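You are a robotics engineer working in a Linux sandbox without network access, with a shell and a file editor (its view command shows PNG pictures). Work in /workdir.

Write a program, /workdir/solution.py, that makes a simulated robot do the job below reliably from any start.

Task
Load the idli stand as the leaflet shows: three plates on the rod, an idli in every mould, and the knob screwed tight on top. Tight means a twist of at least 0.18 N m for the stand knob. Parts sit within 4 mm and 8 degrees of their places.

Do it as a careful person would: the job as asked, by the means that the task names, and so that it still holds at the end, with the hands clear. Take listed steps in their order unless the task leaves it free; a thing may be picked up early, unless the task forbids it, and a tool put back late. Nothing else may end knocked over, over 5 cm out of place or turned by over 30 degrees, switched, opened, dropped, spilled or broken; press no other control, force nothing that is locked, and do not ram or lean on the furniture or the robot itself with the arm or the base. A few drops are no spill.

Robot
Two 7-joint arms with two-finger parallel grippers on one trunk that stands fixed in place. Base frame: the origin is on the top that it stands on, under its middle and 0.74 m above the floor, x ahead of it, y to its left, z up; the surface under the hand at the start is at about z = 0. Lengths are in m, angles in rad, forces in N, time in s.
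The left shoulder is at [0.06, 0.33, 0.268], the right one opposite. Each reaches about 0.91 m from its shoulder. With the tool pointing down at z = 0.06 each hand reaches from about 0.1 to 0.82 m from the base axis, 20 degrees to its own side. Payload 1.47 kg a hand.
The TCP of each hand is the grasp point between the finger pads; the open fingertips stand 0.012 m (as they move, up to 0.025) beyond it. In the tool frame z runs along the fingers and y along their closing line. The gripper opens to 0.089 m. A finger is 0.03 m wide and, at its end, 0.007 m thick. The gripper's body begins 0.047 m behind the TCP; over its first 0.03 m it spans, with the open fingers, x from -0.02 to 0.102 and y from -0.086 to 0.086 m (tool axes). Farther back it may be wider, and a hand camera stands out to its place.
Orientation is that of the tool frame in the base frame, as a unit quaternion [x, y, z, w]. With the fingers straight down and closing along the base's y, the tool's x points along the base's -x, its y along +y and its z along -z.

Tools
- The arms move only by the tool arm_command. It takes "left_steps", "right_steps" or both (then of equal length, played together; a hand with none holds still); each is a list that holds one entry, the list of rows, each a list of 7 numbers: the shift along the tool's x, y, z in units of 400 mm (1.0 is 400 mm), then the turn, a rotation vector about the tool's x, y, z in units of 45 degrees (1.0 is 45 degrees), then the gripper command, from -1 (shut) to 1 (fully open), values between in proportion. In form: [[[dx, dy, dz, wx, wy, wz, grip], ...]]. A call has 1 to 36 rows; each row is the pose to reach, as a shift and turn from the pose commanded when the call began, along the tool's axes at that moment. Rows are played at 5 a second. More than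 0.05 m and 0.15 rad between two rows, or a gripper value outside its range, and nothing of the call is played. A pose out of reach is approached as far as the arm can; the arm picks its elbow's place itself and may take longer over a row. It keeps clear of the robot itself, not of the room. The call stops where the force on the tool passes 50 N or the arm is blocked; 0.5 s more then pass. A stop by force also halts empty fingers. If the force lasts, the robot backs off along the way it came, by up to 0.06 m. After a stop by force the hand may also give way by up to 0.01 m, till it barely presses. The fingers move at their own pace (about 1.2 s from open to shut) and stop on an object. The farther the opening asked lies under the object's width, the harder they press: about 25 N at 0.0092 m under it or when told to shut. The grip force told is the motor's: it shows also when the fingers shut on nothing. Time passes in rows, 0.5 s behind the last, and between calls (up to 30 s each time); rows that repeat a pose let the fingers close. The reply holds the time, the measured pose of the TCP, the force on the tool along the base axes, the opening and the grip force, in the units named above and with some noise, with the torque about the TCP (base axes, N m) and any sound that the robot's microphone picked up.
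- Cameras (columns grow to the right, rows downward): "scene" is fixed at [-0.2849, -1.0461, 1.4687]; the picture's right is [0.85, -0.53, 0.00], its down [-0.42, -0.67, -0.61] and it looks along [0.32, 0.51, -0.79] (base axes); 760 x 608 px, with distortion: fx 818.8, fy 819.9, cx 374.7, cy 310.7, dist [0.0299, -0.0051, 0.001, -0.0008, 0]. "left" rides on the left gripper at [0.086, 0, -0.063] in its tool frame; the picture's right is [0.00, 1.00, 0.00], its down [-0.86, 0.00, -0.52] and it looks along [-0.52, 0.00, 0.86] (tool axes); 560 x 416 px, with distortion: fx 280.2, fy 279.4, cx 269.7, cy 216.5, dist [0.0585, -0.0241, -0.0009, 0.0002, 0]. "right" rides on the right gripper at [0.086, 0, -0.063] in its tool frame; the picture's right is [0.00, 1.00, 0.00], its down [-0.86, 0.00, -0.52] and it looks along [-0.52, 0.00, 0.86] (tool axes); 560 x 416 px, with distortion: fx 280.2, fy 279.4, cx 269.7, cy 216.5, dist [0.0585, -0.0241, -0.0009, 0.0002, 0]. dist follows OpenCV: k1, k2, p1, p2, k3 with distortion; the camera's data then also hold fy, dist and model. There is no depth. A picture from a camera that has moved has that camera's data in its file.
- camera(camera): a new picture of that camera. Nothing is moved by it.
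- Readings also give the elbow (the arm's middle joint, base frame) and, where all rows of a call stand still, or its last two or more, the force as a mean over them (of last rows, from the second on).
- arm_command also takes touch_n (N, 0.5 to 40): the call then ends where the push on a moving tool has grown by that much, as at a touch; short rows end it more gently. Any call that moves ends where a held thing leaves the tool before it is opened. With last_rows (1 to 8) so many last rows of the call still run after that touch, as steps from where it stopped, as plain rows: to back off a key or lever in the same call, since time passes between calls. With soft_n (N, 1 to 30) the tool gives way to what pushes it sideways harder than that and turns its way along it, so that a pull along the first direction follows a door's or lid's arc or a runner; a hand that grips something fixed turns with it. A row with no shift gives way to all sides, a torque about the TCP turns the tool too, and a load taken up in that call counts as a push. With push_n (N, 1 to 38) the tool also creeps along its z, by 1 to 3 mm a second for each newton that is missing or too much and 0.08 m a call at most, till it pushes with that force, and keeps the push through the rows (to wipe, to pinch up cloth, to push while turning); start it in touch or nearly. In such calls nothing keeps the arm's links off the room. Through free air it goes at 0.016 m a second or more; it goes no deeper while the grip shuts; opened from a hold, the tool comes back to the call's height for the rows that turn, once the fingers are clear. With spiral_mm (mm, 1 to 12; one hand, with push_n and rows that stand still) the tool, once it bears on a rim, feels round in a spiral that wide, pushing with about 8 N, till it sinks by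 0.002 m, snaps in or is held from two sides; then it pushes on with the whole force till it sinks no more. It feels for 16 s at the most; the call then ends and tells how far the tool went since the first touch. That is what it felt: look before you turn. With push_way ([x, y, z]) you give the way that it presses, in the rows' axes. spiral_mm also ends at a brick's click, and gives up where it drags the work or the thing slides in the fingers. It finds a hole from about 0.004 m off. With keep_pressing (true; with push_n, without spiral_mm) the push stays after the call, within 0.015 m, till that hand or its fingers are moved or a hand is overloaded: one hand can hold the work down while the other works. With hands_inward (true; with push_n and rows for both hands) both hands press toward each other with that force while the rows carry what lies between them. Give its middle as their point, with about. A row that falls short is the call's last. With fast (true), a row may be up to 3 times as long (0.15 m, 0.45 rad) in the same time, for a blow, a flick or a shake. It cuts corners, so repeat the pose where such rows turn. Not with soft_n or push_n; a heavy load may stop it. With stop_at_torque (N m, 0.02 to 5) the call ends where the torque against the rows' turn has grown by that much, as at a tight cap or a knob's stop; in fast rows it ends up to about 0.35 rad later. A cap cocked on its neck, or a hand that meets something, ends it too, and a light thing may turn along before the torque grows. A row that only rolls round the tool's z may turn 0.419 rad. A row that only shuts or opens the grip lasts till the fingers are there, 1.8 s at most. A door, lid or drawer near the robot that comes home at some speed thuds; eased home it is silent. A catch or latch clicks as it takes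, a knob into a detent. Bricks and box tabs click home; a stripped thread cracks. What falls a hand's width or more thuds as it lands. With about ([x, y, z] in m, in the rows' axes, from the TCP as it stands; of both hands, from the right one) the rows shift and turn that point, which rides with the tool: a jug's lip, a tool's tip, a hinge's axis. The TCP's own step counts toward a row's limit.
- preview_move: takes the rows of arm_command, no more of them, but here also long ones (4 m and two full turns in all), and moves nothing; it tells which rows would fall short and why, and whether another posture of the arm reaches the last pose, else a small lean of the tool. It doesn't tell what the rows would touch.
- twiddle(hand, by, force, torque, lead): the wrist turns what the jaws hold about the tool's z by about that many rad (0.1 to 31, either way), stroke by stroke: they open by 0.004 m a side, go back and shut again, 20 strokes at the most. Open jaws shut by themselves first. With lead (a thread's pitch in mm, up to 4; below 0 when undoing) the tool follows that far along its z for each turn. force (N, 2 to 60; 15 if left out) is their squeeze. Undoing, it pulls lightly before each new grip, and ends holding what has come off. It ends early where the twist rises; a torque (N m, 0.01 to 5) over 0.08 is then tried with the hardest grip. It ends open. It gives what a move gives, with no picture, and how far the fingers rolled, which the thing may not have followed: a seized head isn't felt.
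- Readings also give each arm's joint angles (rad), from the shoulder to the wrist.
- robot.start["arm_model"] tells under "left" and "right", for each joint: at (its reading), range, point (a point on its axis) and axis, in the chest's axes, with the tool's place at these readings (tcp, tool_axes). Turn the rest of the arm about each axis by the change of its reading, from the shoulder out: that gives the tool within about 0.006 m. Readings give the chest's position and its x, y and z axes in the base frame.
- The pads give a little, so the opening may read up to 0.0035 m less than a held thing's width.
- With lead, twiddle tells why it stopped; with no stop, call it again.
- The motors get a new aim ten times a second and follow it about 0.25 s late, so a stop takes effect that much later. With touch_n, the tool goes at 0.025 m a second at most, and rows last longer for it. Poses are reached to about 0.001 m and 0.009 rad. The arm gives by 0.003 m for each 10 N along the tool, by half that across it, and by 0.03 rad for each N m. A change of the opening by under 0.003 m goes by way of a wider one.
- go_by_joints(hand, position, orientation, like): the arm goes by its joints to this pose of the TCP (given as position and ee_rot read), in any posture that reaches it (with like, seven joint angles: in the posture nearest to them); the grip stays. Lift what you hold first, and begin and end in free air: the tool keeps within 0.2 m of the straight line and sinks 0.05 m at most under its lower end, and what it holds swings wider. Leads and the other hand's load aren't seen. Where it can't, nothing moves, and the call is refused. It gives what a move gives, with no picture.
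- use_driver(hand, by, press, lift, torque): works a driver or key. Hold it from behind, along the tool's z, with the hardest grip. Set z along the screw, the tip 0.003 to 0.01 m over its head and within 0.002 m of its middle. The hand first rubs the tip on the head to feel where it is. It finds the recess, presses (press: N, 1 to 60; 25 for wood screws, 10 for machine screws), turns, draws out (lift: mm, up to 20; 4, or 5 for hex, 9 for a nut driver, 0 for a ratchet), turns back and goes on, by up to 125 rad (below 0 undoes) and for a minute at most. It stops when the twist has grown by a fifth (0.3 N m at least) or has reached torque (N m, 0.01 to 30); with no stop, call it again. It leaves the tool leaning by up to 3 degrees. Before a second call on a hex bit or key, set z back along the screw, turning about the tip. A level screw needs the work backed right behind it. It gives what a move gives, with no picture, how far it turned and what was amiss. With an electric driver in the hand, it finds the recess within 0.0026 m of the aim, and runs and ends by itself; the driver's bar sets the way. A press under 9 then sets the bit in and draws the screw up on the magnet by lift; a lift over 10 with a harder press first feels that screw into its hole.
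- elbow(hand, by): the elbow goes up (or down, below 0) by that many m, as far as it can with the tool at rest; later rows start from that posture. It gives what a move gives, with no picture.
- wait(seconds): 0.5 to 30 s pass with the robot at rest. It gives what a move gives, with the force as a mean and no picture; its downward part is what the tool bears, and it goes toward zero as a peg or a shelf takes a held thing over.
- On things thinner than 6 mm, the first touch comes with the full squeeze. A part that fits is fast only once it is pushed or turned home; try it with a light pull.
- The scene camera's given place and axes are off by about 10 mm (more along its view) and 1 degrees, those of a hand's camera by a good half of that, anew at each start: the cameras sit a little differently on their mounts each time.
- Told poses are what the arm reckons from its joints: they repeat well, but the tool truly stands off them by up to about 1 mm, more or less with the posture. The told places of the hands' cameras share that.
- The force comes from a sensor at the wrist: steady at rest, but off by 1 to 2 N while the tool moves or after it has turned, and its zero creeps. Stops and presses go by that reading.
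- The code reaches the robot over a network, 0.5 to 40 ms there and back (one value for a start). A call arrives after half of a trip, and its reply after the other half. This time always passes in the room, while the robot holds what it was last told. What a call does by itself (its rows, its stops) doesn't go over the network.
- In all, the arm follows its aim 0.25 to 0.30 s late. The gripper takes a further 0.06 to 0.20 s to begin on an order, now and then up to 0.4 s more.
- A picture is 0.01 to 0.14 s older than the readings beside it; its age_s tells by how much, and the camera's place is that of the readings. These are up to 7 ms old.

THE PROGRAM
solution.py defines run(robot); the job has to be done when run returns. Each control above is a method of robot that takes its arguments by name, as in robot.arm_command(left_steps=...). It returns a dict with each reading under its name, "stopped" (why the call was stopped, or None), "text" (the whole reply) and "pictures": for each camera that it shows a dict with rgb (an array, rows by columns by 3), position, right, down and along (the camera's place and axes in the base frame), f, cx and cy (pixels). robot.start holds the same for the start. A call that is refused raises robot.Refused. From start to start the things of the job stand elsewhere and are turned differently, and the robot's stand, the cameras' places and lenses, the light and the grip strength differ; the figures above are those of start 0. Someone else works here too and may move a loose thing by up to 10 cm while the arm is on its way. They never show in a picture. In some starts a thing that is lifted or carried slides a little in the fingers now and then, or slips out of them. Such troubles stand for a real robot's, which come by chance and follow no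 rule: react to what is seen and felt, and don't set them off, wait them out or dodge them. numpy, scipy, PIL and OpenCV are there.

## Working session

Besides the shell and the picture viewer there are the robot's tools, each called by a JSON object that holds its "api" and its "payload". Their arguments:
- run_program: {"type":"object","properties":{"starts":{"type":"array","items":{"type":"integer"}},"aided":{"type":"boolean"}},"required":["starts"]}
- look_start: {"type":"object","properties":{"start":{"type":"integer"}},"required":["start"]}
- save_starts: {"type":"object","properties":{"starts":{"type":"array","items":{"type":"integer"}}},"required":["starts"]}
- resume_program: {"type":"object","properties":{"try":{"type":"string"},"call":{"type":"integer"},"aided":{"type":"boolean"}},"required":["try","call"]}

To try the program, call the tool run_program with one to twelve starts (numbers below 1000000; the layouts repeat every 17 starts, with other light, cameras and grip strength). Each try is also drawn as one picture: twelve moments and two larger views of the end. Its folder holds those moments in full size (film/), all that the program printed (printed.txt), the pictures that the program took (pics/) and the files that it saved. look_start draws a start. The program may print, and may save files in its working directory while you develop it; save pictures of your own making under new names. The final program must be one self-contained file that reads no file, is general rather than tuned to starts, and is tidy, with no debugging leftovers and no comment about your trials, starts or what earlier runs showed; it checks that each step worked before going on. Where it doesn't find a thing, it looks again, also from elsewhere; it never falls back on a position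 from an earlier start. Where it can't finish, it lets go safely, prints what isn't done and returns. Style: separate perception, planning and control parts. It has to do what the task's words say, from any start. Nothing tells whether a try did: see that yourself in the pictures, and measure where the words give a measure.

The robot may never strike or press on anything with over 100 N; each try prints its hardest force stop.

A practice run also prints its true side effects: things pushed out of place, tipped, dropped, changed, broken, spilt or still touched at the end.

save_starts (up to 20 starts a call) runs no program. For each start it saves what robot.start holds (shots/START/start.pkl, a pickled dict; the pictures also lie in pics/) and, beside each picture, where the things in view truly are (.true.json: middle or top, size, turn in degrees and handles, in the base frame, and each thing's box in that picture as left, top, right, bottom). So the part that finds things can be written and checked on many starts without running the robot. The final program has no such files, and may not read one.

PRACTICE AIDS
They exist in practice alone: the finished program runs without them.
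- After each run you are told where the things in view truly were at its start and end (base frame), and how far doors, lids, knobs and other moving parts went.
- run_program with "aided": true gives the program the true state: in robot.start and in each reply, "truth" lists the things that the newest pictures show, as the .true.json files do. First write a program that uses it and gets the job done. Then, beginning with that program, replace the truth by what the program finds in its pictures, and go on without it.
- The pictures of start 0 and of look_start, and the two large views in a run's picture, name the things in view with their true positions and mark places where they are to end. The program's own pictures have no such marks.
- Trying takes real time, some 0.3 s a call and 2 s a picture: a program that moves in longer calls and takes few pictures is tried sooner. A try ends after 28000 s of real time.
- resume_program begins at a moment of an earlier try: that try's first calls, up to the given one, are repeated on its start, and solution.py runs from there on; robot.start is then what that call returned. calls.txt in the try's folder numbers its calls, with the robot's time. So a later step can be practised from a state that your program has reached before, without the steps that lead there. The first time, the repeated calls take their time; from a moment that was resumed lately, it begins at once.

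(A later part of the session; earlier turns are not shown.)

View /workdir/v/short.png

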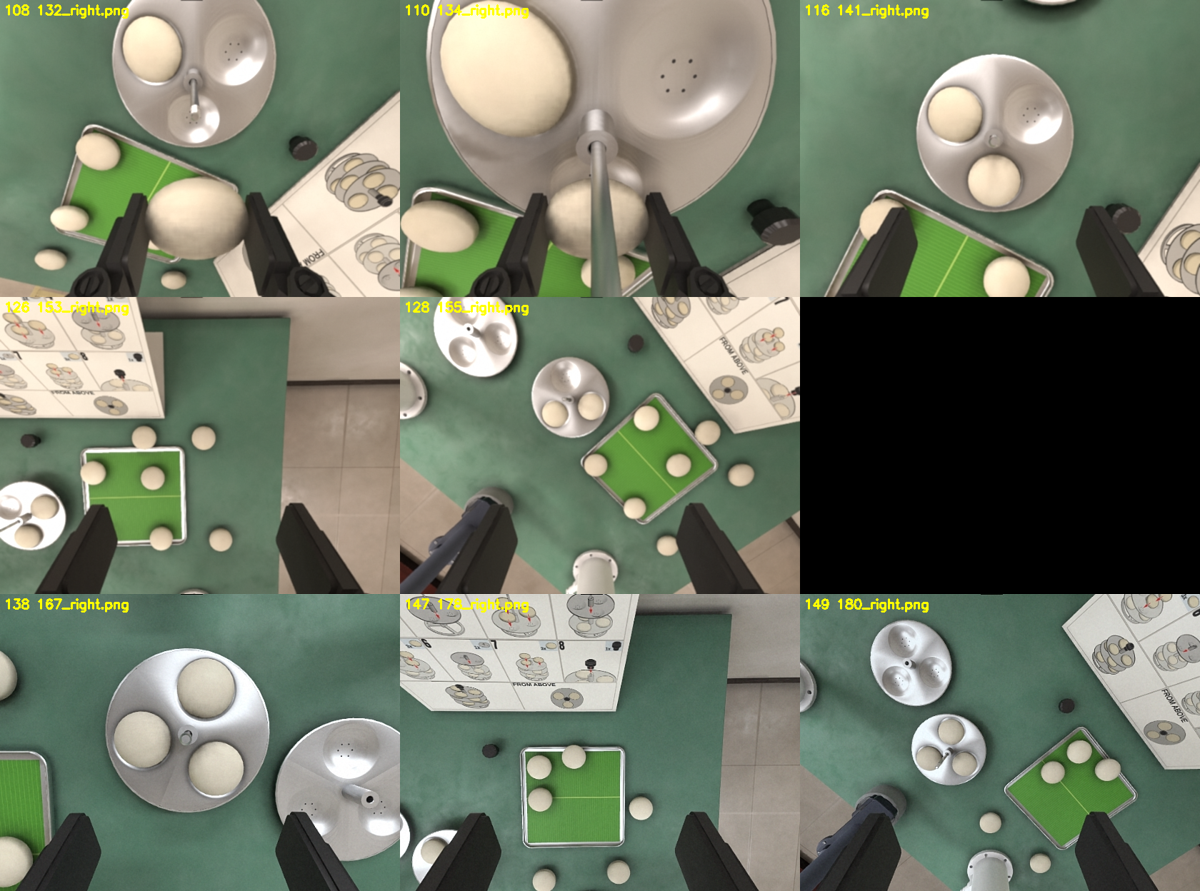

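View /workdir/v/s186.png

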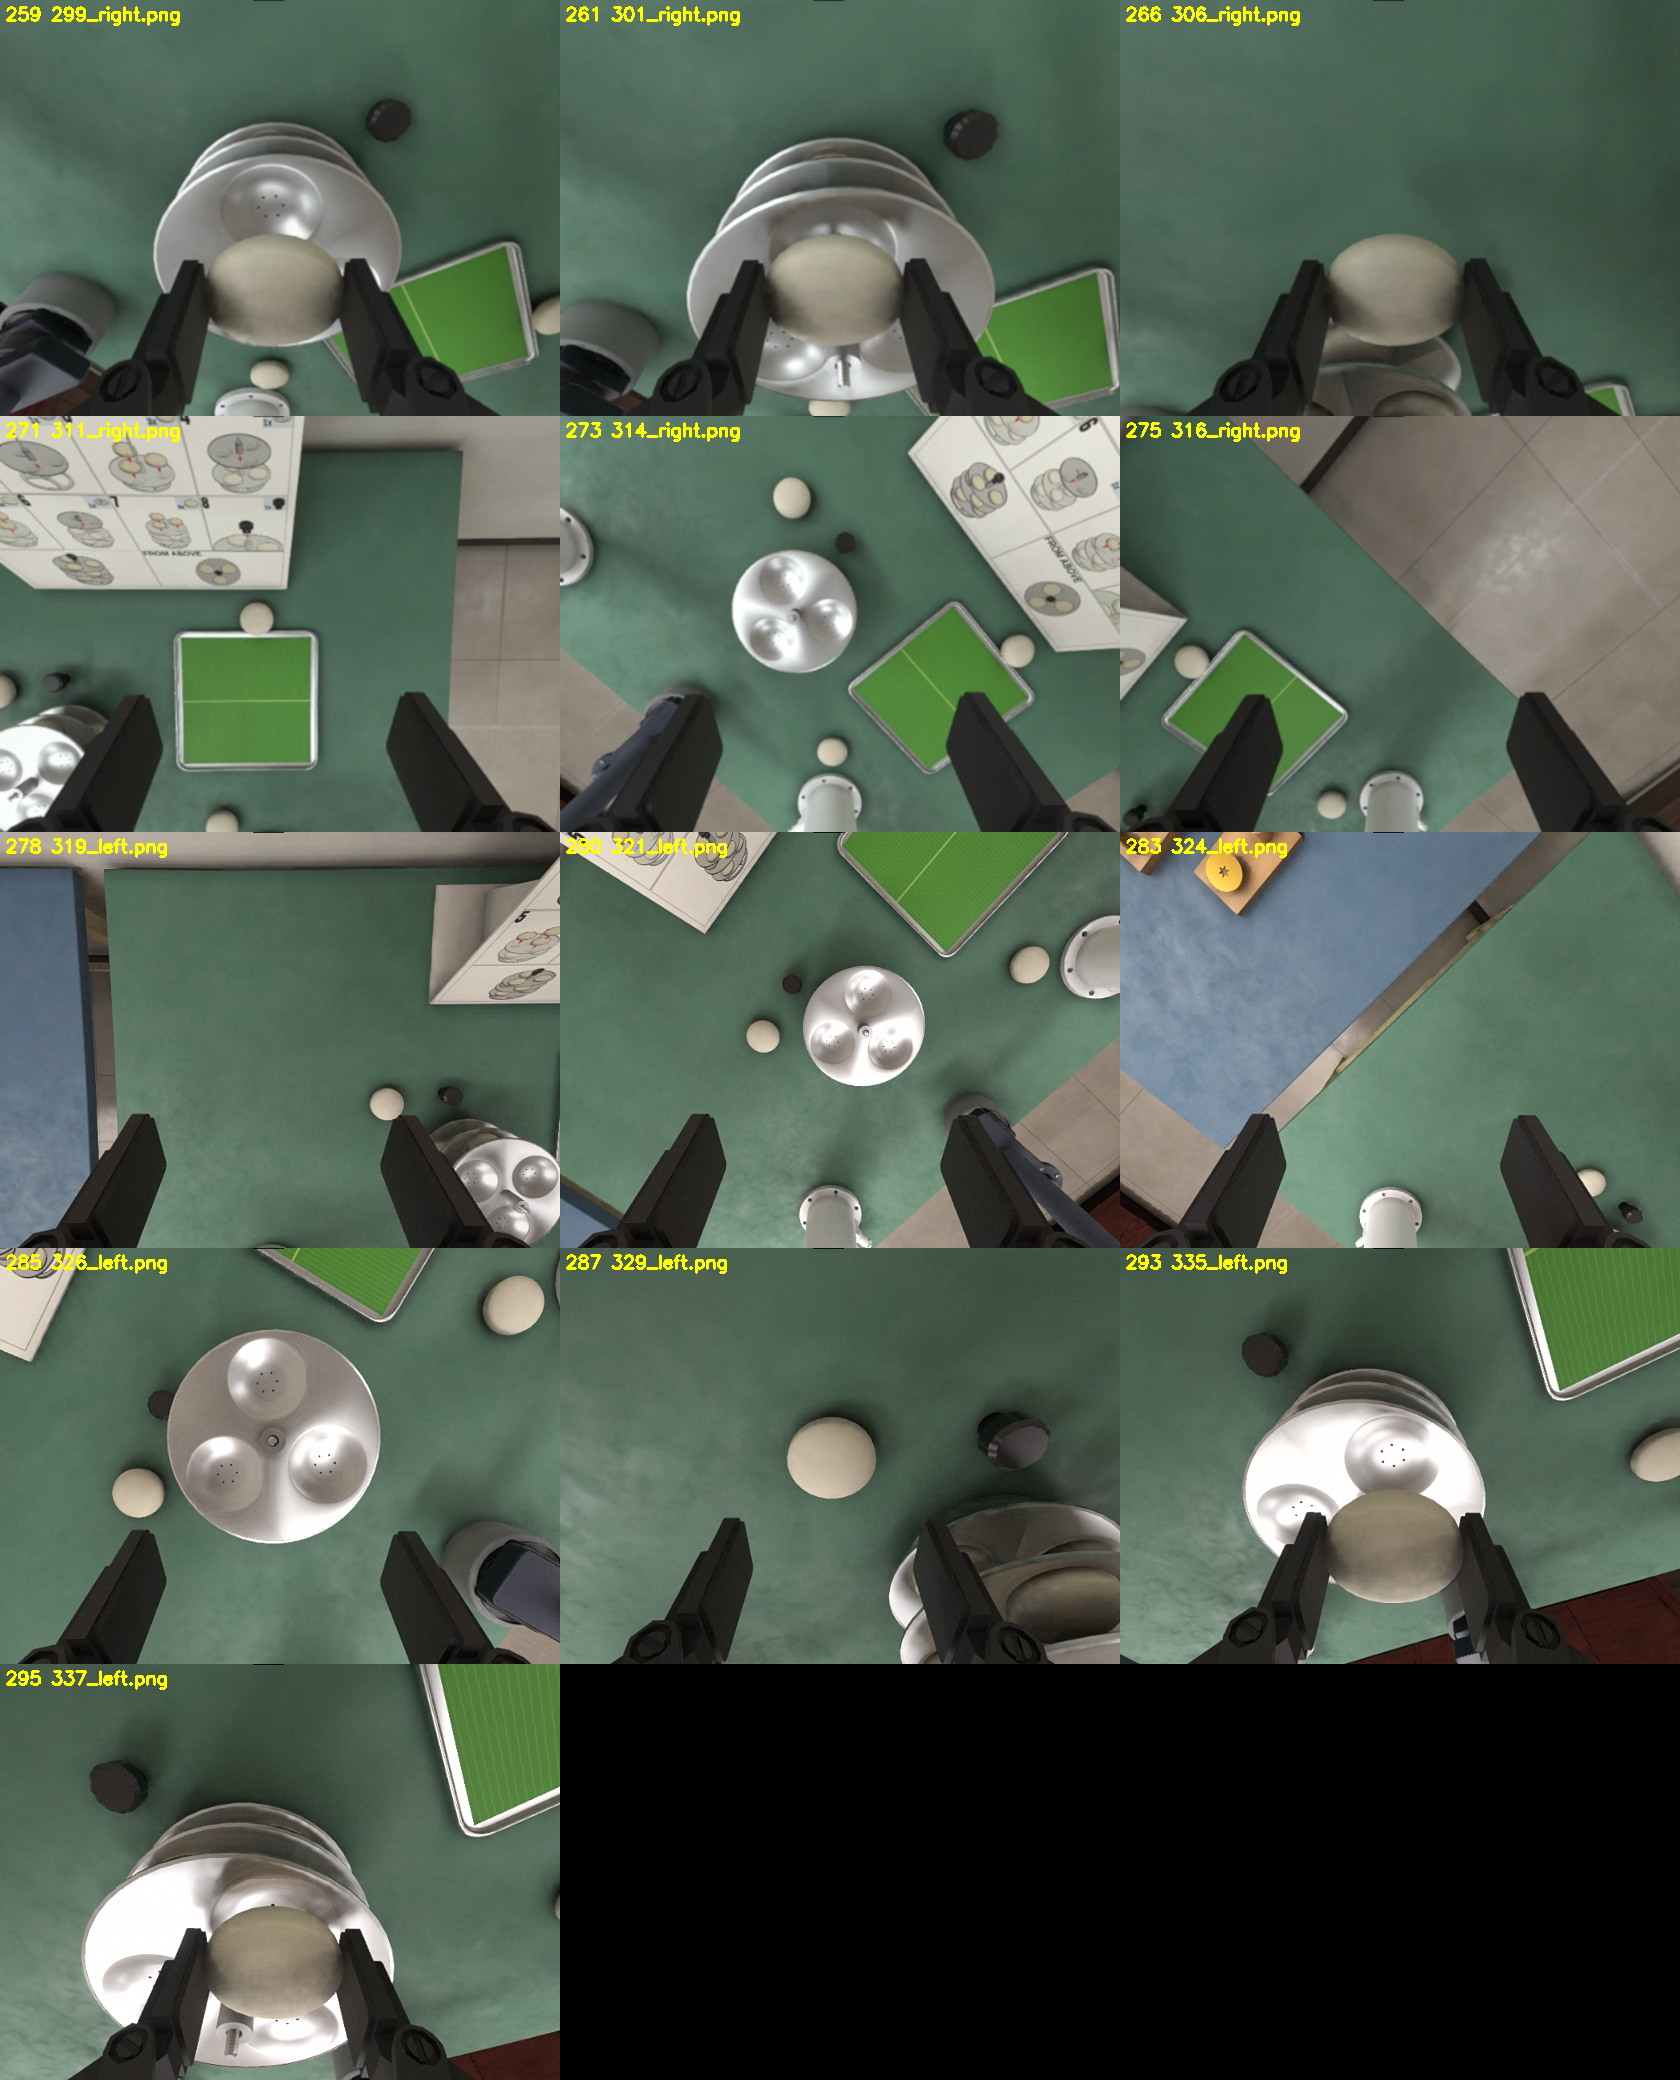

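```bash
cd /workdir && md5sum solution.py runs/03[01]_start*/solution.py | awk '{print $1}' | sort | uniq -c; grep -n -E "^(import|from) " solution.py; grep -n -E "open\(|imread|imwrite|pickle|truth|np\.load|np\.save" solution.py; for p in "loaded and its knob" "slipped out" "did not shut" "fell short" "no way|not under"; do echo "$p: $(grep -l -E "$p" runs/03[01]_start*/printed.txt | wc -l)"; done; cat runs/03[01]_start*/printed.txt | sed 's/^.*: //' | sort | uniq -c
```

```text
     21 0c34a21b18d042bfbd9e092ea1bff5c8
7:import copy
8:from contextlib import contextmanager, suppress
9:from dataclasses import dataclass, field, replace
10:from functools import partial
11:from itertools import product
13:import cv2
14:import numpy as np
15:from scipy import ndimage
16:from scipy.optimize import least_squares
17:from scipy.spatial.transform import Rotation
loaded and its knob: 20
slipped out: 4
did not shut: 8
fell short: 2
no way|not under: 2
      2 The knob has taken 0.24 N m.
      1 The knob has taken 0.26 N m.
      4 The knob has taken 0.27 N m.
      4 The knob has taken 0.28 N m.
      2 The knob has taken 0.29 N m.
      5 The knob has taken 0.30 N m.
      1 The knob has taken 0.31 N m.
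      1 The knob has taken 0.32 N m.
     20 The stand is loaded and its knob is tight.
      4 the fingers did not shut on the idli
      1 the fingers did not shut on the knob
      3 the fingers did not shut on the plate
      1 the mould is not under the idli
      3 the plate has slipped out of the left hand
      1 the plate has slipped out of the right hand
      2 the right arm fell short of its pose
      1 the right arm finds no way to the stand with its load
```

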